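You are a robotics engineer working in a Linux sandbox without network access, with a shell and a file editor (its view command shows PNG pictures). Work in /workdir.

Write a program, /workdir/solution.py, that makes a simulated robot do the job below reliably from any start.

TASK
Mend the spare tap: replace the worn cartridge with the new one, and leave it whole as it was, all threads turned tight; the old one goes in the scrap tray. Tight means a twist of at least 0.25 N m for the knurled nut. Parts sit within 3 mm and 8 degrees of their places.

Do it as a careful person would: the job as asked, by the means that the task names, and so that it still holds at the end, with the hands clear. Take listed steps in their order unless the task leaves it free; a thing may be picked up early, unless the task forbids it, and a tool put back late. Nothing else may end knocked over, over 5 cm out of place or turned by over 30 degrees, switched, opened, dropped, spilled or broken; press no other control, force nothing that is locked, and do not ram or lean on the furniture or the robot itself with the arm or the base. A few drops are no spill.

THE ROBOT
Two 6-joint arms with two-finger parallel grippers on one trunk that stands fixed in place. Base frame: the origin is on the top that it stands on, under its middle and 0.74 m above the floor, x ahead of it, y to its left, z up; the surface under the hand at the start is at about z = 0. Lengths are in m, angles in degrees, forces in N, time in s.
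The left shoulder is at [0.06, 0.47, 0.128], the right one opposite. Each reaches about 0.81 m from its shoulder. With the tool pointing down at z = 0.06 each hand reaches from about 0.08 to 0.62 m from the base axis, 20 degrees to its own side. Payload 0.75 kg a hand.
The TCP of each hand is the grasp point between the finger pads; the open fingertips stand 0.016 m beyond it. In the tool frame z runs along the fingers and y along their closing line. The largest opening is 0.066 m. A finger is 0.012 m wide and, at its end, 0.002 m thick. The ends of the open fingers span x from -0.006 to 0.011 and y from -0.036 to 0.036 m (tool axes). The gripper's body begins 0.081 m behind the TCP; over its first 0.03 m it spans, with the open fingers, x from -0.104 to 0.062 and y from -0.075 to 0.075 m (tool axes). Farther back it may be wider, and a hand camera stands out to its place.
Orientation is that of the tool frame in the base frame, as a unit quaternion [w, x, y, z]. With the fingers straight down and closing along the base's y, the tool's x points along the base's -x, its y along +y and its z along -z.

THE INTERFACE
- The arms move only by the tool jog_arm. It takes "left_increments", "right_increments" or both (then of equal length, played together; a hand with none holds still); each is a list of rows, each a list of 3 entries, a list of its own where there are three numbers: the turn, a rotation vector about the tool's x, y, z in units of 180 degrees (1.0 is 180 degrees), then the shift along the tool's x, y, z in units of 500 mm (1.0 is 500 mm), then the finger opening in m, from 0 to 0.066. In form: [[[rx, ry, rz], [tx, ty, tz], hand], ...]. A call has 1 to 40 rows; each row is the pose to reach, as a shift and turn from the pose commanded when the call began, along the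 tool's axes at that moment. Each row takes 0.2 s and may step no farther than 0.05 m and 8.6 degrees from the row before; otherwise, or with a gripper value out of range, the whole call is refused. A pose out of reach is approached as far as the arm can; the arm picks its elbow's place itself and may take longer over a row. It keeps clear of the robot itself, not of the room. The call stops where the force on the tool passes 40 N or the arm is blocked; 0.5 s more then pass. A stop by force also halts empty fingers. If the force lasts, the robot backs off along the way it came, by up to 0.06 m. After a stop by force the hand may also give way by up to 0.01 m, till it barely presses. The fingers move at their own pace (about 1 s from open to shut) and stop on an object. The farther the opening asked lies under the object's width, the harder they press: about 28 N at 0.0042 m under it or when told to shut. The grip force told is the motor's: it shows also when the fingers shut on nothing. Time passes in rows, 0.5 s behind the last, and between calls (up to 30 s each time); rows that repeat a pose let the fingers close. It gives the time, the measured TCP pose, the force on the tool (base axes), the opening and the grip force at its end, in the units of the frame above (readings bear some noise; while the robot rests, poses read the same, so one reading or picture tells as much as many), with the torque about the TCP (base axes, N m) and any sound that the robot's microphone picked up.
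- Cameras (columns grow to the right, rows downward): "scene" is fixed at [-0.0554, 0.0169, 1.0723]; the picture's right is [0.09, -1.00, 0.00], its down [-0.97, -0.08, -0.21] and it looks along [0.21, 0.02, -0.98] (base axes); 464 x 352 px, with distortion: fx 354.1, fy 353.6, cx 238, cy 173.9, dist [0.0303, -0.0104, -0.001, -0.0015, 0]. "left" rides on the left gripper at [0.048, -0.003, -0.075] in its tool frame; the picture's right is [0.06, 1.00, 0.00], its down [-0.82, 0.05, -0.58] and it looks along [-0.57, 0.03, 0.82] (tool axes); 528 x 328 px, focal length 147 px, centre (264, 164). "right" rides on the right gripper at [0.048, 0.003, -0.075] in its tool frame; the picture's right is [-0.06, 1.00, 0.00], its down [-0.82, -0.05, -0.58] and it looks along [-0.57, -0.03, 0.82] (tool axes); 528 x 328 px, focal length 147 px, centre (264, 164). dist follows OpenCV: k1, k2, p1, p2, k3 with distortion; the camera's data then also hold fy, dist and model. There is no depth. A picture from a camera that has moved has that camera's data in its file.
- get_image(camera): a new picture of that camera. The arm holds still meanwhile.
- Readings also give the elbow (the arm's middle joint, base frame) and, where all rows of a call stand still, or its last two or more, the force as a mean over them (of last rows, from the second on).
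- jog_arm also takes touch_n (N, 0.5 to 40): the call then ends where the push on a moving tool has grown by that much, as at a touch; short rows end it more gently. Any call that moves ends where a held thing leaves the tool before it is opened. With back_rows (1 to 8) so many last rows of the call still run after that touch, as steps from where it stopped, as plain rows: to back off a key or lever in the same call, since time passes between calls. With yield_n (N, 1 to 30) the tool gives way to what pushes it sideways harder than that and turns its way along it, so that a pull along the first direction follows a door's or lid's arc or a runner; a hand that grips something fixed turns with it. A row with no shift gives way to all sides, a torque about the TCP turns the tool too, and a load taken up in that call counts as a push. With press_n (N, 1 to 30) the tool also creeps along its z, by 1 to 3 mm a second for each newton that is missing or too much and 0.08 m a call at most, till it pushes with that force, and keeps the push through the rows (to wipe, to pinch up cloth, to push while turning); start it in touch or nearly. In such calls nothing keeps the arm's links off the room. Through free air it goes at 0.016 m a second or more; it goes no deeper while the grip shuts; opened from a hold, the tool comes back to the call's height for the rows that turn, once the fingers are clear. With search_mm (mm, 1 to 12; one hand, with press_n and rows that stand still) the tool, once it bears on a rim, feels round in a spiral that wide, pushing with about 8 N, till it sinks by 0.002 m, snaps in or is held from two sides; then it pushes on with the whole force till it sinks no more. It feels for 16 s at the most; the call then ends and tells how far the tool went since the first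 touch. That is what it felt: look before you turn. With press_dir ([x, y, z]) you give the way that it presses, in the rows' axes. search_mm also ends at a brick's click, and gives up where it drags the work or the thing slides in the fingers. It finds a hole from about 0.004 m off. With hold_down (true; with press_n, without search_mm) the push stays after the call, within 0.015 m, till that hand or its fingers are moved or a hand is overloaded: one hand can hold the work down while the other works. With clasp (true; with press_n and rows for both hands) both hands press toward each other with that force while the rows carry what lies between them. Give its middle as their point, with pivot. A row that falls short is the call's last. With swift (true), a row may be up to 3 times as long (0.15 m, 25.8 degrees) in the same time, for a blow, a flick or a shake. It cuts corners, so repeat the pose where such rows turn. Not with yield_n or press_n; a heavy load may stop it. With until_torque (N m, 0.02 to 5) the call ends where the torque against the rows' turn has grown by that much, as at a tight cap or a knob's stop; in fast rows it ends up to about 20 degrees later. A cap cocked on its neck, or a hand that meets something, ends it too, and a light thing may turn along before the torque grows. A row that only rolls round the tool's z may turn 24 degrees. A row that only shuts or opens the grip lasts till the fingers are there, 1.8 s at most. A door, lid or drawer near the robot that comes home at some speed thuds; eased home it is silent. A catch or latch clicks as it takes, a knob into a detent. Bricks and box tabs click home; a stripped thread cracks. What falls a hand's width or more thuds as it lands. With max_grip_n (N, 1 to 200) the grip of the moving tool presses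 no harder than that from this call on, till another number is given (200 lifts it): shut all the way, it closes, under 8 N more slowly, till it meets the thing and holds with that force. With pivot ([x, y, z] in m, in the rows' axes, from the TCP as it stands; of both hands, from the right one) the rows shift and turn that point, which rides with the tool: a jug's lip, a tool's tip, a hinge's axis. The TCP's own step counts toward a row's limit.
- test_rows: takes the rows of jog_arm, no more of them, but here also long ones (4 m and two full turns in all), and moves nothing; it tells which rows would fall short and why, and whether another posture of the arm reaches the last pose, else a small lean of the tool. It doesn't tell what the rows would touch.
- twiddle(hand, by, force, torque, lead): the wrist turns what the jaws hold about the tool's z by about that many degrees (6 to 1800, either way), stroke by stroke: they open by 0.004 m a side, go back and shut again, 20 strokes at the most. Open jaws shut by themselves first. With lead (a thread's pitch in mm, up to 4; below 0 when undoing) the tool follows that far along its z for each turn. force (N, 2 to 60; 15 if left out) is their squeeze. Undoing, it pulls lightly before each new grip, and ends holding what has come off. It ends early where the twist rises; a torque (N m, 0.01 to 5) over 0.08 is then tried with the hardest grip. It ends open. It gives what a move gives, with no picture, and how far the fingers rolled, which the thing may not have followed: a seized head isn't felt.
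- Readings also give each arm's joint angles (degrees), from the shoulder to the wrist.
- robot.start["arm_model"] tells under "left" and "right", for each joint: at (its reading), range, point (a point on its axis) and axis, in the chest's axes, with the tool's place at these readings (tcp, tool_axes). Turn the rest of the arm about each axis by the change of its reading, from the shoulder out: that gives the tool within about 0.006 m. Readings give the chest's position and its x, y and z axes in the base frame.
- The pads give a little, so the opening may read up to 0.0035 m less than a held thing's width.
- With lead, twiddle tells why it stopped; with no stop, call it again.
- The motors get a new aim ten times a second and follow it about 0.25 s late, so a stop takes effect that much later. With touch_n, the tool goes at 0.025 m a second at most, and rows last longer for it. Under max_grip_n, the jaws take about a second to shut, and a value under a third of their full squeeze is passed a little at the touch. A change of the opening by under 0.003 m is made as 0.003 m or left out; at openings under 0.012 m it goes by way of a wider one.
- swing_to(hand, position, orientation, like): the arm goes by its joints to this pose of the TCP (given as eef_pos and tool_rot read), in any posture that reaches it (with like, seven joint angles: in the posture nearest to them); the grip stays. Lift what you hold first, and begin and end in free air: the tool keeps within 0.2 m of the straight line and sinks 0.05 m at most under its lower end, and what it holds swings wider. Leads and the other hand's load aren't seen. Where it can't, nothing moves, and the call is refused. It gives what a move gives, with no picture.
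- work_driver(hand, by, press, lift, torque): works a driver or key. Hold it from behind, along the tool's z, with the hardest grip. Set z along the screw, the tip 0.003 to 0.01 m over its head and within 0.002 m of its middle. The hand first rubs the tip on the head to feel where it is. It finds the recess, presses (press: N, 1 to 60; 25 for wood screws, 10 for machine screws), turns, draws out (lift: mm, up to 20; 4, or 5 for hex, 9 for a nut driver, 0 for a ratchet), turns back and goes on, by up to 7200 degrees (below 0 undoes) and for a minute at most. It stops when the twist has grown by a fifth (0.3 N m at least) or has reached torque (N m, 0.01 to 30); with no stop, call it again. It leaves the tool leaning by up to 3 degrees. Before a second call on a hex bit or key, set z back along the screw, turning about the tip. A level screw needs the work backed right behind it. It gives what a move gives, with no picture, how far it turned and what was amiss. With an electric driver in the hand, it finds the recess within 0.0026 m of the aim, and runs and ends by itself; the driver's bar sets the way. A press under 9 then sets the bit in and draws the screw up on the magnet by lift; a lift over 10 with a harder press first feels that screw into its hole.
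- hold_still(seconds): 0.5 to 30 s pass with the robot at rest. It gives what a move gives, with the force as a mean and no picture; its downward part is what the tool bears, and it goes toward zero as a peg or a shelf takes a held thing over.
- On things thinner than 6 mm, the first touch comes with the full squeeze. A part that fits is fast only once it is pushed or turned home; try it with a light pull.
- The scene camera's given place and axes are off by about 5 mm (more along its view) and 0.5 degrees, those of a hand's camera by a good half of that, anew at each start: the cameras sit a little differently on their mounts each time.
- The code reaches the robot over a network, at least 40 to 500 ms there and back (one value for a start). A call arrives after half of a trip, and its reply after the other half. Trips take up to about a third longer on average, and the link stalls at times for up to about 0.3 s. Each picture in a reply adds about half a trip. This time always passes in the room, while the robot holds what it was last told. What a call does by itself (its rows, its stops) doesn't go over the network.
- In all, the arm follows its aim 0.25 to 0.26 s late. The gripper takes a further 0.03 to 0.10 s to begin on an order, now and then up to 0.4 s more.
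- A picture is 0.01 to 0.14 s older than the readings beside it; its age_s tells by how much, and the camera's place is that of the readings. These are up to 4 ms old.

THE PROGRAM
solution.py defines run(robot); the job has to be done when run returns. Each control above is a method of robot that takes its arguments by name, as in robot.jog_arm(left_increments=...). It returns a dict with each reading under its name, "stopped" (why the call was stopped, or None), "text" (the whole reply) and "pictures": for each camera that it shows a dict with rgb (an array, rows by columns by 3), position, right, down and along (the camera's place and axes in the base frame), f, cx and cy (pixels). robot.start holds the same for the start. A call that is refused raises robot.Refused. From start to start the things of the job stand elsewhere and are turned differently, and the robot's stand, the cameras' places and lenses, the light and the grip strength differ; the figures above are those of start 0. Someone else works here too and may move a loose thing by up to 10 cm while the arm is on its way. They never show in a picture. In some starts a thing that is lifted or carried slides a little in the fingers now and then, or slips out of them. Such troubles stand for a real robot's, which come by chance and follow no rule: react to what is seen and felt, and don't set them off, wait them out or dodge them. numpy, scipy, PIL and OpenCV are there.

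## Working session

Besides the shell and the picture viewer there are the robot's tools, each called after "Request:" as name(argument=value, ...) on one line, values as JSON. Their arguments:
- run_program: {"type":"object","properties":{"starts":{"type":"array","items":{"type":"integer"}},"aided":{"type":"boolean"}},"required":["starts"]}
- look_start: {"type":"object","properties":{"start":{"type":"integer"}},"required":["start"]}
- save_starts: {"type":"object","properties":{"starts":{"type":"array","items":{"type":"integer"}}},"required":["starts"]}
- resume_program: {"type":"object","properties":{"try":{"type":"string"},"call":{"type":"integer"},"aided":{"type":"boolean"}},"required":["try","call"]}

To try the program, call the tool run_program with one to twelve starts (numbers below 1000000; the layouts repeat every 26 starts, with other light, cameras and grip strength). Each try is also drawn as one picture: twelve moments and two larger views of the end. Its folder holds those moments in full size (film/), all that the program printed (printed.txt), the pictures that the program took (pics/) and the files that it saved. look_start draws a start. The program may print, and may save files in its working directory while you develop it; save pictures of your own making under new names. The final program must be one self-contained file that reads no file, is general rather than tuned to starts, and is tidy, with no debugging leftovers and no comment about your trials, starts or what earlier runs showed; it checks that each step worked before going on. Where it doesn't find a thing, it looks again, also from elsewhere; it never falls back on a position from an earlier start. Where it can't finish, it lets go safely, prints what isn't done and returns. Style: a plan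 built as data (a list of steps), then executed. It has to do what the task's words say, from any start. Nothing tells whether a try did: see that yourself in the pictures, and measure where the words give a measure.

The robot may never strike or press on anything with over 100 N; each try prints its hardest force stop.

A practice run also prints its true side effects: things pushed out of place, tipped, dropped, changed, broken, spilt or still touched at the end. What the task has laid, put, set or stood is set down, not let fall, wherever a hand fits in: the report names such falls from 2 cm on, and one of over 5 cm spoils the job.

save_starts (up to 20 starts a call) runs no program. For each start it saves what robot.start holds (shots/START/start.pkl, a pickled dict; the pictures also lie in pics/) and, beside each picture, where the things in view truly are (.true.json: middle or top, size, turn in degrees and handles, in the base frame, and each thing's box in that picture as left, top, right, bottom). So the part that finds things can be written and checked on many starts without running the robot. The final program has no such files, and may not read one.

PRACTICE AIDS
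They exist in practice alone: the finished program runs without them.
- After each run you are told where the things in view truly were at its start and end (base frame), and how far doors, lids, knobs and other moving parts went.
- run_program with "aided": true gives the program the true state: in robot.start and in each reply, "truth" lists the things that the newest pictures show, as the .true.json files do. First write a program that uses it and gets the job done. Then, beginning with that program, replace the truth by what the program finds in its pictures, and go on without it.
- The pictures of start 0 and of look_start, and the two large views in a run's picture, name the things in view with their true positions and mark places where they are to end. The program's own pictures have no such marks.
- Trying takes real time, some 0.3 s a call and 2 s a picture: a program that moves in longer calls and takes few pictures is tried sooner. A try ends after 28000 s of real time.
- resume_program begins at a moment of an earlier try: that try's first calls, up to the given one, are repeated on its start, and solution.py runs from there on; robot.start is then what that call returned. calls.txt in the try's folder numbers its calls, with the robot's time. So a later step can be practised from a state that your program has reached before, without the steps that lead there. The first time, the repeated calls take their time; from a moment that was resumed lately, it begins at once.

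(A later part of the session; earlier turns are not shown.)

Request:
run_program(starts=[50,51,52,53,54,55,56,57,58,59,60,61], aided=true)

```text
start 50: the program ran to its end; ended at 254 s after 213 calls; force stops 0; side effects: none; picture: runs/030_start50/film.png
truly, at the start (base frame, m): spare tap middle [0.225, -0.04, 0.067], turned -80.0 degrees; new cartridge middle [0.078, 0.164, 0.041], turned -108.0 degrees; mixer handle middle [0.224, -0.041, 0.177], turned -80.0 degrees; dome cover middle [0.255, -0.035, 0.139], turned -80.0 degrees; scrap tray top [0.139, -0.224, 0.004], turned -77.0 degrees; scrap tray middle [0.139, -0.224, 0.013], turned -77.0 degrees; leaflet middle [0.454, 0.012, 0.133], turned -87.0 degrees; napkin middle [0.372, -0.533, 0.027], its own corners [[0.411, -0.531, 0.006], [0.45, -0.594, 0.025], [0.287, -0.662, 0.007], [0.294, -0.414, 0.044]], 36% lying open; linen basket middle [0.37, -0.555, 0.033], turned -90.0 degrees; parts tray middle [0.14, 0.208, 0.006], turned -108.0 degrees
truly, at the end (base frame, m): spare tap middle [0.225, -0.041, 0.067], turned -80.0 degrees; new cartridge middle [0.078, 0.164, 0.041], turned -108.0 degrees; thrust washer middle [0.254, -0.035, 0.143], turned -80.0 degrees; limiter ring middle [0.329, -0.238, 0.004], turned -85.0 degrees; mixer handle middle [0.286, -0.176, 0.012], turned -84.0 degrees; knurled nut middle [0.338, -0.308, 0.013], turned -35.0 degrees; dome cover middle [0.265, -0.251, 0.024], turned -84.0 degrees; worn cartridge middle [0.253, -0.035, 0.144], turned -80.0 degrees; scrap tray top [0.139, -0.224, 0.004], turned -77.0 degrees; scrap tray middle [0.139, -0.224, 0.013], turned -77.0 degrees; napkin middle [0.372, -0.533, 0.027], its own corners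 [[0.411, -0.531, 0.006], [0.45, -0.594, 0.025], [0.287, -0.662, 0.007], [0.294, -0.414, 0.044]], 36% lying open; linen basket middle [0.37, -0.555, 0.033], turned -90.0 degrees; leaflet middle [0.454, 0.012, 0.133], turned -87.0 degrees; parts tray middle [0.14, 0.208, 0.006], turned -108.0 degrees
step 6 #213: the knurled nut has left the fingers
Traceback (most recent call last):
  File "solution.py", line 1032, in run
    step.action(job, *step.arguments); break
    ~~~~~~~~~~~^^^^^^^^^^^^^^^^^^^^^^
  File "solution.py", line 784, in take_off
    self.park(arm)
    ~~~~~~~~~^^^^^
  File "solution.py", line 773, in park
    spot = self.table.spot(arm, part, self.tap, parked)
  File "solution.py", line 382, in spot
    spots = TABLE[handy & self.room(part, tap, parked, margin)]
                          ~~~~~~~~~^^^^^^^^^^^^^^^^^^^^^^^^^^^
  File "solution.py", line 368, in room
    ahead, aside = (np.add([.016, .027], part.width / 2 + margin) / CELL).astype(int)
                                         ^^^^^^^^^^
AttributeError: 'NoneType' object has no attribute 'width'

END 213

start 51: the program ran to its end; ended at 687 s after 520 calls; force stops 0; side effects: none; picture: runs/030_start51/film.png
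truly, at the start (base frame, m): spare tap middle [0.181, -0.03, 0.067], turned -94.0 degrees; new cartridge middle [0.093, 0.196, 0.041], turned -90.0 degrees; mixer handle middle [0.18, -0.03, 0.177], turned -94.0 degrees; dome cover middle [0.21, -0.032, 0.139], turned -94.0 degrees; scrap tray top [0.145, -0.202, 0.004], turned -100.0 degrees; scrap tray middle [0.145, -0.202, 0.013], turned -100.0 degrees; leaflet middle [0.435, 0.013, 0.133], turned -96.0 degrees; parts tray middle [0.139, 0.256, 0.006], turned -90.0 degrees; napkin middle [0.372, -0.533, 0.027], its own corners [[0.411, -0.531, 0.006], [0.45, -0.594, 0.025], [0.287, -0.662, 0.007], [0.294, -0.414, 0.044]], 36% lying open
truly, at the end (base frame, m): spare tap middle [0.183, -0.035, 0.067], turned -95.0 degrees; new cartridge middle [0.212, -0.038, 0.144], turned -94.0 degrees; mixer handle middle [0.282, -0.277, 0.012], turned -88.0 degrees; knurled nut middle [0.212, -0.038, 0.141], turned -49.0 degrees; dome cover middle [0.269, -0.172, 0.024], turned -87.0 degrees; worn cartridge middle [0.141, -0.195, 0.041], turned -91.0 degrees; scrap tray top [0.145, -0.202, 0.004], turned -100.0 degrees; leaflet middle [0.435, 0.013, 0.133], turned -96.0 degrees; scrap tray middle [0.145, -0.202, 0.013], turned -100.0 degrees; parts tray middle [0.139, 0.256, 0.006], turned -90.0 degrees
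step 10 #411: the thrust washer does not go on
step 10 #434: the thrust washer does not go on
step 11 #501: the knurled nut does not go on
step 11 #518: the knurled nut does not go on
step 11 #520: the knurled nut has left the fingers
GAVE UP
END 520

start 52: the program ran to its end; ended at 820 s after 660 calls; force stops 0; side effects: mixer dome is still touched; picture: runs/030_start52/film.png
truly, at the start (base frame, m): spare tap middle [0.225, -0.034, 0.067], turned -106.0 degrees; new cartridge middle [0.124, 0.138, 0.041], turned -79.0 degrees; mixer handle middle [0.224, -0.034, 0.177], turned -106.0 degrees; dome cover middle [0.254, -0.043, 0.139], turned -106.0 degrees; scrap tray top [0.131, -0.227, 0.004], turned -89.0 degrees; scrap tray middle [0.131, -0.227, 0.013], turned -89.0 degrees; leaflet middle [0.457, 0.027, 0.133], turned -86.0 degrees; parts tray middle [0.158, 0.206, 0.006], turned -79.0 degrees; napkin middle [0.372, -0.533, 0.027], its own corners [[0.411, -0.531, 0.006], [0.45, -0.594, 0.025], [0.287, -0.662, 0.007], [0.294, -0.414, 0.044]], 36% lying open
truly, at the end (base frame, m): spare tap middle [0.225, -0.034, 0.067], turned -106.0 degrees; new cartridge middle [0.253, -0.042, 0.144], turned -106.0 degrees; limiter ring middle [0.255, -0.043, 0.152], turned -105.0 degrees; mixer handle middle [0.276, -0.19, 0.012], turned -88.0 degrees; knurled nut middle [0.254, -0.043, 0.135], turned -63.0 degrees; dome cover middle [0.258, -0.044, 0.159], turned -106.0 degrees; worn cartridge middle [0.129, -0.219, 0.041], turned -95.0 degrees; scrap tray top [0.131, -0.227, 0.004], turned -89.0 degrees; leaflet middle [0.457, 0.027, 0.133], turned -86.0 degrees; scrap tray middle [0.131, -0.227, 0.013], turned -89.0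 degrees; parts tray middle [0.158, 0.206, 0.006], turned -79.0 degrees
step 10 #410: the thrust washer does not go on
step 10 #434: the thrust washer does not go on
step 14 #637: the dome cover does not go on
step 14 #648: the dome cover does not go on
step 14 #660: the dome cover does not go on
GAVE UP
END 660

start 53: the program ran to its end; ended at 470 s after 405 calls; force stops 0; side effects: mixer cartridge is still touched; picture: runs/030_start53/film.png
truly, at the start (base frame, m): spare tap middle [0.207, -0.063, 0.067], turned -105.0 degrees; new cartridge middle [0.129, 0.138, 0.041], turned -76.0 degrees; mixer handle middle [0.205, -0.062, 0.177], turned -105.0 degrees; dome cover middle [0.235, -0.07, 0.139], turned -105.0 degrees; scrap tray top [0.175, -0.256, 0.004], turned -83.0 degrees; scrap tray middle [0.175, -0.256, 0.013], turned -83.0 degrees; leaflet middle [0.449, -0.065, 0.133], turned -85.0 degrees; napkin middle [0.372, -0.583, 0.027], its own corners [[0.411, -0.581, 0.006], [0.45, -0.644, 0.025], [0.287, -0.712, 0.007], [0.294, -0.464, 0.044]], 36% lying open; parts tray middle [0.159, 0.207, 0.006], turned -76.0 degrees; linen basket middle [0.37, -0.605, 0.033], turned -90.0 degrees
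truly, at the end (base frame, m): spare tap middle [0.207, -0.063, 0.067], turned -106.0 degrees; new cartridge middle [0.235, -0.061, 0.171], turned -105.0 degrees; thrust washer middle [0.425, -0.367, 0.002], turned -91.0 degrees; limiter ring middle [0.289, -0.295, 0.004], turned -91.0 degrees; mixer handle middle [0.261, -0.369, 0.012], turned -91.0 degrees; knurled nut middle [0.358, -0.37, 0.013], turned -39.0 degrees; dome cover middle [0.3, -0.219, 0.024], turned -92.0 degrees; worn cartridge middle [0.176, -0.253, 0.041], turned -108.0 degrees; scrap tray top [0.175, -0.256, 0.004], turned -83.0 degrees; leaflet middle [0.449, -0.065, 0.133], turned -85.0 degrees; scrap tray middle [0.175, -0.256, 0.013], turned -83.0 degrees; napkin middle [0.372, -0.583, 0.027], its own corners [[0.411, -0.581, 0.006], [0.45, -0.644, 0.025], [0.287, -0.712, 0.007], [0.294, -0.464, 0.044]], 36% lying open; linen basket middle [0.37, -0.605, 0.033], turned -90.0 degrees; parts tray middle [0.159, 0.207, 0.006], turned -76.0 degrees
step 9 #370: the new cartridge does not go in
step 9 #387: the new cartridge does not go in
step 9 #405: the new cartridge does not go in
GAVE UP
END 405

start 54: the program ran to its end; ended at 656 s after 475 calls; force stops 0; side effects: mixer washer is still touched; picture: runs/030_start54/film.png
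truly, at the start (base frame, m): spare tap middle [0.164, 0.009, 0.067], turned -89.0 degrees; new cartridge middle [0.077, 0.242, 0.041], turned -112.0 degrees; mixer handle middle [0.163, 0.009, 0.177], turned -89.0 degrees; dome cover middle [0.194, 0.01, 0.139], turned -89.0 degrees; scrap tray top [0.123, -0.176, 0.004], turned -91.0 degrees; leaflet middle [0.454, 0.023, 0.133], turned -88.0 degrees; scrap tray middle [0.123, -0.176, 0.013], turned -91.0 degrees; parts tray middle [0.142, 0.28, 0.006], turned -112.0 degrees
truly, at the end (base frame, m): spare tap middle [0.164, 0.009, 0.067], turned -89.0 degrees; new cartridge middle [0.193, 0.009, 0.144], turned -89.0 degrees; thrust washer middle [0.194, 0.008, 0.143], turned -88.0 degrees; limiter ring middle [0.268, 0.237, 0.004], turned -90.0 degrees; mixer handle middle [0.326, 0.341, 0.012], turned -89.0 degrees; knurled nut middle [0.422, 0.342, 0.013], turned -38.0 degrees; dome cover middle [0.258, 0.159, 0.024], turned -91.0 degrees; worn cartridge middle [0.119, -0.172, 0.041], turned -86.0 degrees; scrap tray top [0.123, -0.176, 0.004], turned -91.0 degrees; scrap tray middle [0.123, -0.176, 0.013], turned -91.0 degrees; leaflet middle [0.454, 0.023, 0.133], turned -88.0 degrees; napkin middle [0.372, -0.483, 0.027], its own corners [[0.411, -0.481, 0.006], [0.45, -0.544, 0.025], [0.287, -0.612, 0.007], [0.294, -0.364, 0.044]], 36% lying open; linen basket middle [0.37, -0.505, 0.033], turned -90.0 degrees; parts tray middle [0.142, 0.28, 0.006], turned -112.0 degrees
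step 9 #362: the new cartridge does not go in
step 10 #425: the thrust washer does not go on
step 10 #449: the thrust washer does not go on
step 10 #475: the thrust washer does not go on
GAVE UP
END 475

start 55: the program ran to its end; ended at 652 s after 447 calls; force stops 0; side effects: mixer washer is still touched; picture: runs/030_start55/film.png
truly, at the start (base frame, m): spare tap middle [0.2, -0.022, 0.067], turned -71.0 degrees; new cartridge middle [0.101, 0.158, 0.041], turned -96.0 degrees; mixer handle middle [0.199, -0.023, 0.177], turned -70.0 degrees; dome cover middle [0.228, -0.013, 0.139], turned -71.0 degrees; scrap tray top [0.139, -0.219, 0.004], turned -101.0 degrees; leaflet middle [0.444, -0.019, 0.133], turned -91.0 degrees; scrap tray middle [0.139, -0.219, 0.013], turned -101.0 degrees; parts tray middle [0.153, 0.213, 0.006], turned -96.0 degrees
truly, at the end (base frame, m): spare tap middle [0.201, -0.023, 0.067], turned -71.0 degrees; new cartridge middle [0.228, -0.015, 0.144], turned -70.0 degrees; thrust washer middle [0.229, -0.015, 0.143], turned -71.0 degrees; limiter ring middle [0.26, -0.25, 0.004], turned -90.0 degrees; mixer handle middle [0.28, -0.31, 0.012], turned -86.0 degrees; knurled nut middle [0.377, -0.339, 0.013], turned -40.0 degrees; dome cover middle [0.274, -0.177, 0.024], turned -89.0 degrees; worn cartridge middle [0.143, -0.228, 0.041], turned -70.0 degrees; scrap tray top [0.139, -0.219, 0.004], turned -101.0 degrees; leaflet middle [0.444, -0.019, 0.133], turned -91.0 degrees; scrap tray middle [0.139, -0.219, 0.013], turned -101.0 degrees; parts tray middle [0.153, 0.213, 0.006], turned -96.0 degrees
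step 10 #406: the thrust washer does not go on
step 10 #430: the thrust washer does not go on
step 10 #447: the thrust washer does not go on
GAVE UP
END 447

start 56: the program ran to its end; ended at 555 s after 457 calls; force stops 0; side effects: mixer washer is still touched; picture: runs/030_start56/film.png
truly, at the start (base frame, m): spare tap middle [0.209, -0.002, 0.067], turned -54.0 degrees; new cartridge middle [0.14, 0.179, 0.041], turned -84.0 degrees; mixer handle middle [0.208, -0.003, 0.177], turned -54.0 degrees; dome cover middle [0.233, 0.015, 0.139], turned -54.0 degrees; scrap tray top [0.122, -0.23, 0.004], turned -83.0 degrees; leaflet middle [0.456, -0.025, 0.133], turned -87.0 degrees; parts tray middle [0.179, 0.244, 0.006], turned -84.0 degrees; scrap tray middle [0.122, -0.23, 0.013], turned -83.0 degrees
truly, at the end (base frame, m): spare tap middle [0.209, -0.002, 0.067], turned -54.0 degrees; new cartridge middle [0.233, 0.015, 0.144], turned -53.0 degrees; thrust washer middle [0.234, 0.015, 0.143], turned -56.0 degrees; limiter ring middle [0.3, 0.333, 0.004], turned -94.0 degrees; mixer handle middle [0.343, 0.278, 0.012], turned -94.0 degrees; knurled nut middle [0.361, 0.354, 0.013], turned -46.0 degrees; dome cover middle [0.444, 0.278, 0.024], turned -93.0 degrees; worn cartridge middle [0.126, -0.207, 0.041], turned -51.0 degrees; scrap tray top [0.122, -0.23, 0.004], turned -83.0 degrees; leaflet middle [0.456, -0.025, 0.133], turned -87.0 degrees; parts tray middle [0.179, 0.244, 0.006], turned -84.0 degrees; napkin middle [0.372, -0.533, 0.027], its own corners [[0.411, -0.531, 0.006], [0.45, -0.594, 0.025], [0.287, -0.662, 0.007], [0.294, -0.414, 0.044]], 36% lying open; scrap tray middle [0.122, -0.23, 0.013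], turned -83.0 degrees; linen basket middle [0.37, -0.555, 0.033], turned -90.0 degrees
step 10 #412: the thrust washer does not go on
step 10 #435: the thrust washer does not go on
step 10 #457: the thrust washer does not go on
GAVE UP
END 457

start 57: the program ran to its end; ended at 129 s after 131 calls; force stops 0; side effects: none; picture: runs/030_start57/film.png
truly, at the start (base frame, m): spare tap middle [0.201, 0.019, 0.067], turned -80.0 degrees; new cartridge middle [0.105, 0.187, 0.041], turned -99.0 degrees; mixer handle middle [0.2, 0.019, 0.177], turned -80.0 degrees; dome cover middle [0.23, 0.025, 0.139], turned -80.0 degrees; scrap tray top [0.123, -0.229, 0.004], turned -100.0 degrees; leaflet middle [0.429, 0.024, 0.133], turned -93.0 degrees; scrap tray middle [0.123, -0.229, 0.013], turned -100.0 degrees; parts tray middle [0.16, 0.239, 0.006], turned -99.0 degrees
truly, at the end (base frame, m): spare tap middle [0.202, 0.02, 0.067], turned -79.0 degrees; new cartridge middle [0.105, 0.187, 0.041], turned -99.0 degrees; limiter ring middle [0.23, 0.027, 0.158], turned -81.0 degrees; mixer handle middle [0.329, 0.339, 0.012], turned -89.0 degrees; knurled nut middle [0.231, 0.025, 0.135], turned -79.0 degrees; dome cover middle [0.43, 0.337, 0.024], turned -85.0 degrees; worn cartridge middle [0.23, 0.025, 0.144], turned -79.0 degrees; scrap tray top [0.123, -0.229, 0.004], turned -100.0 degrees; leaflet middle [0.429, 0.024, 0.133], turned -93.0 degrees; parts tray middle [0.16, 0.239, 0.006], turned -99.0 degrees; napkin middle [0.373, -0.533, 0.027], its own corners [[0.411, -0.531, 0.006], [0.45, -0.594, 0.025], [0.287, -0.662, 0.007], [0.294, -0.414, 0.044]], 36% lying open; linen basket middle [0.37, -0.555, 0.033],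 turned -90.0 degrees; scrap tray middle [0.123, -0.229, 0.013], turned -100.0 degrees
step 4 #131: the limiter ring has left the fingers
Traceback (most recent call last):
  File "solution.py", line 1032, in run
    step.action(job, *step.arguments); break
    ~~~~~~~~~~~^^^^^^^^^^^^^^^^^^^^^^
  File "solution.py", line 784, in take_off
    self.park(arm)
    ~~~~~~~~~^^^^^
  File "solution.py", line 773, in park
    spot = self.table.spot(arm, part, self.tap, parked)
  File "solution.py", line 382, in spot
    spots = TABLE[handy & self.room(part, tap, parked, margin)]
                          ~~~~~~~~~^^^^^^^^^^^^^^^^^^^^^^^^^^^
  File "solution.py", line 368, in room
    ahead, aside = (np.add([.016, .027], part.width / 2 + margin) / CELL).astype(int)
                                         ^^^^^^^^^^
AttributeError: 'NoneType' object has no attribute 'width'

END 131

start 58: the program ran to its end; ended at 932 s after 675 calls; force stops 0; side effects: mixer dome is still touched; picture: runs/030_start58/film.png
truly, at the start (base frame, m): spare tap middle [0.163, 0.001, 0.067], turned -92.0 degrees; new cartridge middle [0.117, 0.164, 0.041], turned -97.0 degrees; mixer handle middle [0.162, 0.001, 0.177], turned -92.0 degrees; dome cover middle [0.193, 0.0, 0.139], turned -92.0 degrees; scrap tray top [0.179, -0.201, 0.004], turned -83.0 degrees; leaflet middle [0.456, 0.024, 0.133], turned -96.0 degrees; scrap tray middle [0.179, -0.201, 0.013], turned -83.0 degrees; parts tray middle [0.17, 0.218, 0.006], turned -97.0 degrees
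truly, at the end (base frame, m): spare tap middle [0.168, -0.001, 0.067], turned -97.0 degrees; new cartridge middle [0.195, -0.005, 0.144], turned -97.0 degrees; limiter ring middle [0.196, -0.005, 0.152], turned -97.0 degrees; mixer handle middle [0.323, -0.258, 0.012], turned -94.0 degrees; dome cover middle [0.196, -0.004, 0.14], turned -100.0 degrees; worn cartridge middle [0.177, -0.199, 0.041], turned -101.0 degrees; scrap tray top [0.179, -0.201, 0.004], turned -83.0 degrees; scrap tray middle [0.179, -0.201, 0.013], turned -83.0 degrees; leaflet middle [0.456, 0.024, 0.133], turned -96.0 degrees; parts tray middle [0.17, 0.218, 0.006], turned -97.0 degrees
step 14 #619: the dome cover does not go on
step 14 #646: the dome cover does not go on
step 14 #675: the dome cover does not go on
GAVE UP
END 675

start 59: the program ran to its end; ended at 667 s after 462 calls; force stops 0; side effects: mixer washer is still touched; picture: runs/030_start59/film.png
truly, at the start (base frame, m): spare tap middle [0.207, -0.017, 0.067], turned -63.0 degrees; new cartridge middle [0.113, 0.173, 0.041], turned -71.0 degrees; mixer handle middle [0.206, -0.018, 0.177], turned -63.0 degrees; dome cover middle [0.233, -0.003, 0.139], turned -63.0 degrees; scrap tray top [0.126, -0.221, 0.004], turned -89.0 degrees; leaflet middle [0.448, 0.003, 0.133], turned -89.0 degrees; scrap tray middle [0.126, -0.221, 0.013], turned -89.0 degrees; parts tray middle [0.137, 0.244, 0.006], turned -71.0 degrees
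truly, at the end (base frame, m): spare tap middle [0.203, -0.018, 0.067], turned -60.0 degrees; new cartridge middle [0.228, -0.005, 0.144], turned -59.0 degrees; thrust washer middle [0.229, -0.005, 0.143], turned -60.0 degrees; limiter ring middle [0.28, -0.135, 0.004], turned -98.0 degrees; mixer handle middle [0.267, -0.225, 0.012], turned -98.0 degrees; knurled nut middle [0.321, -0.304, 0.013], turned -50.0 degrees; dome cover middle [0.246, -0.307, 0.024], turned -97.0 degrees; worn cartridge middle [0.12, -0.234, 0.041], turned -58.0 degrees; scrap tray top [0.126, -0.221, 0.004], turned -89.0 degrees; leaflet middle [0.448, 0.003, 0.133], turned -89.0 degrees; scrap tray middle [0.126, -0.221, 0.013], turned -89.0 degrees; parts tray middle [0.137, 0.244, 0.006], turned -71.0 degrees
step 10 #417: the thrust washer does not go on
step 10 #439: the thrust washer does not go on
step 10 #462: the thrust washer does not go on
GAVE UP
END 462

start 60: the program ran to its end; ended at 620 s after 459 calls; force stops 0; side effects: mixer washer is still touched; picture: runs/030_start60/film.png
truly, at the start (base frame, m): spare tap middle [0.176, 0.008, 0.067], turned -83.0 degrees; new cartridge middle [0.065, 0.188, 0.041], turned -108.0 degrees; mixer handle middle [0.175, 0.008, 0.177], turned -83.0 degrees; dome cover middle [0.206, 0.012, 0.139], turned -83.0 degrees; scrap tray top [0.156, -0.191, 0.004], turned -97.0 degrees; leaflet middle [0.437, 0.022, 0.133], turned -92.0 degrees; scrap tray middle [0.156, -0.191, 0.013], turned -97.0 degrees; parts tray middle [0.128, 0.231, 0.006], turned -108.0 degrees
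truly, at the end (base frame, m): spare tap middle [0.176, 0.008, 0.067], turned -83.0 degrees; new cartridge middle [0.205, 0.011, 0.144], turned -82.0 degrees; thrust washer middle [0.206, 0.011, 0.143], turned -82.0 degrees; limiter ring middle [0.266, 0.239, 0.004], turned -87.0 degrees; mixer handle middle [0.306, 0.329, 0.012], turned -86.0 degrees; knurled nut middle [0.401, 0.329, 0.013], turned -35.0 degrees; dome cover middle [0.264, 0.16, 0.024], turned -87.0 degrees; worn cartridge middle [0.175, -0.211, 0.041], turned -97.0 degrees; scrap tray top [0.156, -0.191, 0.004], turned -97.0 degrees; leaflet middle [0.437, 0.022, 0.133], turned -92.0 degrees; scrap tray middle [0.156, -0.191, 0.013], turned -97.0 degrees; parts tray middle [0.128, 0.231, 0.006], turned -108.0 degrees; napkin middle [0.373, -0.533, 0.027], its own corners [[0.411, -0.531, 0.006], [0.45, -0.594, 0.025], [0.287, -0.662, 0.007], [0.294, -0.414, 0.044]], 36% lying open; linen basket middle [0.37, -0.555, 0.033], turned -90.0 degrees
step 10 #413: the thrust washer does not go on
step 10 #436: the thrust washer does not go on
step 10 #459: the thrust washer does not go on
GAVE UP
END 459

start 61: the program ran to its end; ended at 126 s after 131 calls; force stops 0; side effects: none; picture: runs/030_start61/film.png
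truly, at the start (base frame, m): spare tap middle [0.199, -0.035, 0.067], turned -100.0 degrees; new cartridge middle [0.158, 0.152, 0.041], turned -65.0 degrees; mixer handle middle [0.198, -0.034, 0.177], turned -100.0 degrees; dome cover middle [0.228, -0.04, 0.139], turned -100.0 degrees; scrap tray top [0.171, -0.236, 0.004], turned -73.0 degrees; scrap tray middle [0.171, -0.236, 0.013], turned -73.0 degrees; napkin middle [0.372, -0.533, 0.027], its own corners [[0.411, -0.531, 0.006], [0.45, -0.594, 0.025], [0.287, -0.662, 0.007], [0.294, -0.414, 0.044]], 36% lying open; leaflet middle [0.45, -0.004, 0.133], turned -87.0 degrees; linen basket middle [0.37, -0.555, 0.033], turned -90.0 degrees; parts tray middle [0.175, 0.226, 0.006], turned -65.0 degrees
truly, at the end (base frame, m): spare tap middle [0.199, -0.035, 0.067], turned -100.0 degrees; new cartridge middle [0.158, 0.152, 0.041], turned -65.0 degrees; limiter ring middle [0.411, -0.309, 0.004], turned -93.0 degrees; mixer handle middle [0.324, -0.305, 0.012], turned -87.0 degrees; knurled nut middle [0.228, -0.04, 0.135], turned -100.0 degrees; dome cover middle [0.3, -0.19, 0.024], turned -87.0 degrees; worn cartridge middle [0.227, -0.04, 0.144], turned -100.0 degrees; scrap tray top [0.171, -0.236, 0.004], turned -73.0 degrees; napkin middle [0.372, -0.533, 0.027], its own corners [[0.411, -0.531, 0.006], [0.45, -0.594, 0.025], [0.287, -0.662, 0.007], [0.294, -0.414, 0.044]], 36% lying open; linen basket middle [0.37, -0.555, 0.033], turned -90.0 degrees; scrap tray middle [0.171, -0.236, 0.013], turned -73.0 degrees; leaflet middle [0.45, -0.004, 0.133], turned -87.0 degrees; parts tray middle [0.175, 0.226, 0.006], turned -65.0 degrees
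step 4 #131: the limiter ring has left the fingers
Traceback (most recent call last):
  File "solution.py", line 1032, in run
    step.action(job, *step.arguments); break
    ~~~~~~~~~~~^^^^^^^^^^^^^^^^^^^^^^
  File "solution.py", line 784, in take_off
    self.park(arm)
    ~~~~~~~~~^^^^^
  File "solution.py", line 773, in park
    spot = self.table.spot(arm, part, self.tap, parked)
  File "solution.py", line 382, in spot
    spots = TABLE[handy & self.room(part, tap, parked, margin)]
                          ~~~~~~~~~^^^^^^^^^^^^^^^^^^^^^^^^^^^
  File "solution.py", line 368, in room
    ahead, aside = (np.add([.016, .027], part.width / 2 + margin) / CELL).astype(int)
                                         ^^^^^^^^^^
AttributeError: 'NoneType' object has no attribute 'width'

END 131
```

```bash
cd /workdir; ./lg 030_start55 tap,washer,new 362 420
```

```text
 #362 509s r [229.5 -11.5 218.5] yaw 21.9 lean [1.1 -0.4] F [3.0, 7.3, 2.3] Tz -0.03 w 38.4 g 0.0
 #363 look tap [200, -23, 67] y-70.0 t0; new [227, -12, 144] y-70.0 t0; washer [293, -377, 2] y-90.0 t0
 fit_tap 0.78 [227.2 -2.9 1.5] yaw 16.5 lean [0.1 0.0] top [227.2 -2.7 151.5] armlean [-0.8 4.0]
 #364 510s r [227.1 -6.8 249.7] yaw 16.3 lean [-1.1 0.3] F [-3.1, -5.9, -3.5] Tz 0.02 w 38.4 g 0.0
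 #365 512s r [228.4 -2.3 232.5] yaw 16.3 lean [-0.3 0.1] F [0.6, 1.2, 1.2] Tz -0.01 w 38.4 g 0.2
 #366 look tap [200, -23, 67] y-70.0 t0; new [227, -12, 144] y-70.0 t0; washer [293, -377, 2] y-90.0 t0
 fit_tap 0.79 [225.9 -2.1 1.5] yaw 16.3 lean [-0.2 -0.1] top [226.2 -2.6 151.5] armlean [-0.7 4.1]
 #367 516s r [293.8 -380.4 156.6] yaw 0.1 lean [-0.1 -0.7] F [2.8, 0.9, 0.5] Tz 0.0 w 50.4 g 0.0
 #368 517s r [296.6 -377.8 124.1] yaw 0.1 lean [-0.4 0.3] F [0.0, -1.0, 2.0] Tz 0.0 w 50.4 g 0.1
 #369 look tap [200, -23, 67] y-70.0 t0; new [227, -12, 144] y-70.0 t0; washer [293, -377, 2] y-90.0 t0
 fit_part 0.71 [292.7 -384.4 2.5] yaw -0.0 lean [-0.0 -0.0]
 #370 519s r [295.8 -382.8 121.1] yaw 0.1 lean [-0.1 0.1] F [1.7, 0.3, 1.2] Tz 0.0 w 50.4 g 0.1
 #371 520s r [294.2 -386.9 46.2] yaw -0.2 lean [-0.0 0.2] F [0.6, -0.4, 1.8] Tz -0.01 w 50.4 g 0.1
 #372 look tap [200, -23, 67] y-70.0 t0; new [227, -12, 144] y-70.0 t0; washer [293, -377, 2] y-90.0 t0
 fit_part 0.63 [292.5 -377.9 3.0] yaw -0.0 lean [0.2 -0.5]
 #373 522s r [295.7 -380.8 35.0] yaw -0.4 lean [-0.0 -0.1] F [0.5, 0.1, 1.5] Tz -0.03 w 50.4 g 0.0
 #374 523s r [295.0 -379.8 28.1] yaw -0.0 lean [-0.0 0.1] F [0.2, -0.4, 1.7] Tz -0.08 w 50.4 g 0.2
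 #375 524s r [294.1 -377.3 25.8] yaw -0.0 lean [-0.0 0.1] F [0.5, -0.3, 1.1] Tz -0.02 w 50.4 g 0.0
 #376 525s r [295.3 -376.9 22.1] yaw -0.0 lean [0.1 0.1] F [0.0, 0.2, 2.3] Tz -0.02 w 50.4 g 0.1
 #377 526s r [294.4 -377.4 19.9] yaw 0.1 lean [-0.0 0.2] F [0.7, 0.3, 2.5] Tz 0.0 w 50.4 g 0.1
 #378 527s r [294.5 -377.4 17.6] yaw -0.1 lean [-0.0 0.2] F [-2.4, -0.8, 9.0] Tz -0.05 w 50.4 g 0.1
 #379 528s r [294.5 -377.4 17.6] yaw -0.1 lean [-0.0 0.2] F [-1.7, 0.2, 10.0] Tz -0.04 w 50.4 g 0.1
 #380 530s r [294.5 -377.4 17.7] yaw -0.0 lean [-0.0 0.2] F [-0.1, 1.3, 5.1] Tz -0.02 w 50.4 g 0.1
 #381 531s r [294.4 -378.0 17.7] yaw -0.1 lean [0.2 0.2] F [2.1, 0.5, 1.5] Tz -0.07 w 31.5 g 32.9
 #382 look tap [200, -23, 67] y-70.0 t0; new [227, -12, 144] y-70.0 t0; washer [293, -380, 2] y-90.0 t0
 fit_held 0.58 [292.2 -377.4 4.0] yaw 0.1 lean [0.7 -2.3]
 #383 533s r [290.4 -380.3 62.8] yaw 0.1 lean [0.7 -0.6] F [0.9, 0.1, -2.7] Tz 0.04 w 31.5 g 32.9
 #384 538s r [229.6 -3.3 242.0] yaw 16.2 lean [0.7 1.0] F [-1.8, -5.8, -3.0] Tz 0.01 w 31.5 g 33.6
 #385 539s r [228.8 0.2 219.4] yaw 16.4 lean [1.3 0.3] F [2.9, 7.5, 2.5] Tz -0.03 w 31.5 g 32.7
 #386 look tap [200, -23, 67] y-70.0 t0; new [227, -12, 144] y-70.0 t0; washer [229, -9, 202] y-70.0 t4
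 fit_held 0.68 [226.5 -0.0 204.6] yaw 16.7 lean [2.4 -2.0]
 fit_tap 0.81 [226.6 -3.0 1.7] yaw 16.4 lean [0.0 0.2] top [225.9 -2.9 151.7] armlean [-0.9 3.9]
 #387 541s r [227.5 -0.8 206.5] yaw 16.1 lean [0.4 0.2] F [2.5, 7.3, 1.9] Tz -0.05 w 31.5 g 33.1
 #388 542s r [227.0 -1.9 196.1] yaw 16.2 lean [0.4 0.2] F [2.9, 6.4, 2.4] Tz 0.01 w 31.5 g 32.3
 #389 543s r [228.6 -1.8 189.4] yaw 16.2 lean [-0.0 0.2] F [2.6, 7.5, 1.8] Tz -0.02 w 31.5 g 33.4
 #390 544s r [229.4 -2.6 186.0] yaw 16.2 lean [-0.0 0.2] F [3.4, 7.5, 2.0] Tz -0.01 w 31.5 g 33.3
 #391 545s r [229.0 -3.0 184.3] yaw 16.1 lean [0.0 -0.1] F [1.7, 6.9, 1.5] Tz -0.03 w 31.5 g 33.0
 #392 546s r [228.6 -2.4 184.0] yaw 16.2 lean [-0.2 -0.1] F [1.5, 6.1, 3.0] Tz -0.01 w 31.5 g 33.6
 #393 547s r [228.6 -1.7 181.3] yaw 16.2 lean [-0.4 -0.2] F [1.1, 4.9, 1.4] Tz 0.0 w 31.5 g 32.9
 #394 548s r [228.2 -2.2 177.2] yaw 16.2 lean [-0.2 -0.1] F [2.4, 6.6, 1.4] Tz 0.0 w 31.5 g 33.3
 #395 549s r [228.1 -2.4 176.5] yaw 16.2 lean [-0.3 -0.3] F [1.1, 5.2, 4.5] Tz 0.03 w 31.5 g 32.9
 #396 550s r [227.5 -2.2 175.2] yaw 16.2 lean [-0.4 -0.3] F [1.3, 5.2, 1.5] Tz 0.01 w 31.5 g 33.3
 #397 551s r [227.7 -1.6 174.7] yaw 16.2 lean [-0.7 -0.2] F [1.4, 4.1, 2.2] Tz 0.01 w 31.5 g 32.7
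 #398 552s r [227.6 -2.1 169.4] yaw 16.3 lean [-0.4 -0.3] F [2.2, 5.2, 1.3] Tz 0.0 w 31.5 g 32.9
 #399 554s r [228.4 -2.5 168.7] yaw 16.3 lean [-0.4 0.1] F [0.9, 3.4, 1.6] Tz 0.02 w 31.5 g 32.8
 #400 555s r [228.4 -3.1 166.9] yaw 16.3 lean [-0.3 0.1] F [0.4, 3.8, 1.5] Tz -0.02 w 31.5 g 32.9
 #401 556s r [228.1 -2.1 164.3] yaw 16.3 lean [-0.6 0.0] F [0.6, 2.3, 1.1] Tz 0.0 w 31.5 g 32.8
 #402 557s r [227.9 -2.3 161.0] yaw 16.4 lean [-0.6 -0.1] F [0.3, 4.6, 3.6] Tz 0.0 w 31.5 g 32.8
 #403 558s r [227.7 -2.2 160.9] yaw 16.4 lean [-0.7 0.0] F [0.3, 2.9, 7.2] Tz 0.03 w 31.5 g 33.0
 #404 look tap [200, -23, 67] y-70.0 t0; new [227, -12, 144] y-71.0 t2; washer [228, -11, 143] y-71.0 t2
 #405 576s r [225.7 -5.6 160.7] yaw 16.5 lean [-3.5 0.8] F [6.3, 18.8, 8.8] Tz -0.03 w 31.5 g 32.8 {'press_n': 8.0, 'search_mm': 4} ['the right tool went since the first touch: [-0.0017, -0.0037, -0.0004]']
 #406 look tap [200, -23, 67] y-70.0 t0; new [226, -14, 144] y-69.0 t1; washer [227, -14, 143] y-71.0 t1
!! TROUBLE the thrust washer does not go on
 #407 578s r [228.4 -13.8 233.5] yaw 16.0 lean [2.5 -0.5] F [-2.0, -5.5, -3.1] Tz 0.01 w 31.5 g 33.5
 #408 579s r [231.5 -3.2 229.7] yaw 16.0 lean [0.4 0.5] F [-0.1, -0.8, 0.3] Tz 0.0 w 31.5 g 33.0
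 #409 look tap [201, -23, 67] y-71.0 t0; new [228, -14, 144] y-70.0 t0; washer [232, -12, 212] y-70.0 t3
 fit_held 0.62 [229.6 -2.7 215.4] yaw 16.2 lean [0.7 -1.1]
 fit_tap 0.81 [227.8 -3.4 1.7] yaw 15.5 lean [-0.1 0.0] top [227.7 -3.7 151.7] armlean [-0.9 3.9]
 #410 580s r [230.5 -0.2 211.9] yaw 16.2 lean [0.8 0.1] F [1.6, 4.9, 2.1] Tz 0.01 w 31.5 g 32.8
 #411 581s r [228.8 -1.4 193.8] yaw 16.1 lean [1.0 -0.2] F [2.2, 8.0, 1.7] Tz 0.01 w 31.5 g 32.9
 #412 582s r [227.8 -1.5 191.3] yaw 16.2 lean [0.8 -0.1] F [1.7, 7.8, 1.7] Tz 0.0 w 31.5 g 32.7
 #413 583s r [228.3 -1.3 190.6] yaw 16.1 lean [0.9 0.1] F [1.4, 2.7, 0.9] Tz -0.01 w 31.5 g 33.4
 #414 584s r [227.3 -1.3 188.8] yaw 16.1 lean [1.0 0.1] F [2.0, 5.4, 1.5] Tz -0.04 w 31.5 g 32.6
 #415 586s r [227.4 -2.1 182.5] yaw 16.3 lean [1.3 0.1] F [1.6, 6.8, 1.2] Tz -0.01 w 31.5 g 32.9
 #416 587s r [227.9 -2.3 182.6] yaw 16.1 lean [1.3 0.3] F [2.1, 5.2, 2.3] Tz -0.01 w 31.5 g 32.5
 #417 588s r [227.8 -2.5 178.5] yaw 16.3 lean [1.3 0.3] F [1.4, 5.0, 0.8] Tz 0.02 w 31.5 g 33.0
 #418 589s r [227.9 -2.1 178.1] yaw 16.3 lean [1.2 0.4] F [1.1, 4.2, 2.2] Tz -0.04 w 31.5 g 32.5
 #419 590s r [228.6 -2.2 176.8] yaw 16.3 lean [1.3 0.4] F [0.5, 2.2, 0.3] Tz 0.0 w 31.5 g 32.8
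 #420 591s r [228.7 -1.7 176.9] yaw 16.3 lean [1.1 0.5] F [2.3, 4.2, 3.9] Tz 0.0 w 31.5 g 33.4
```

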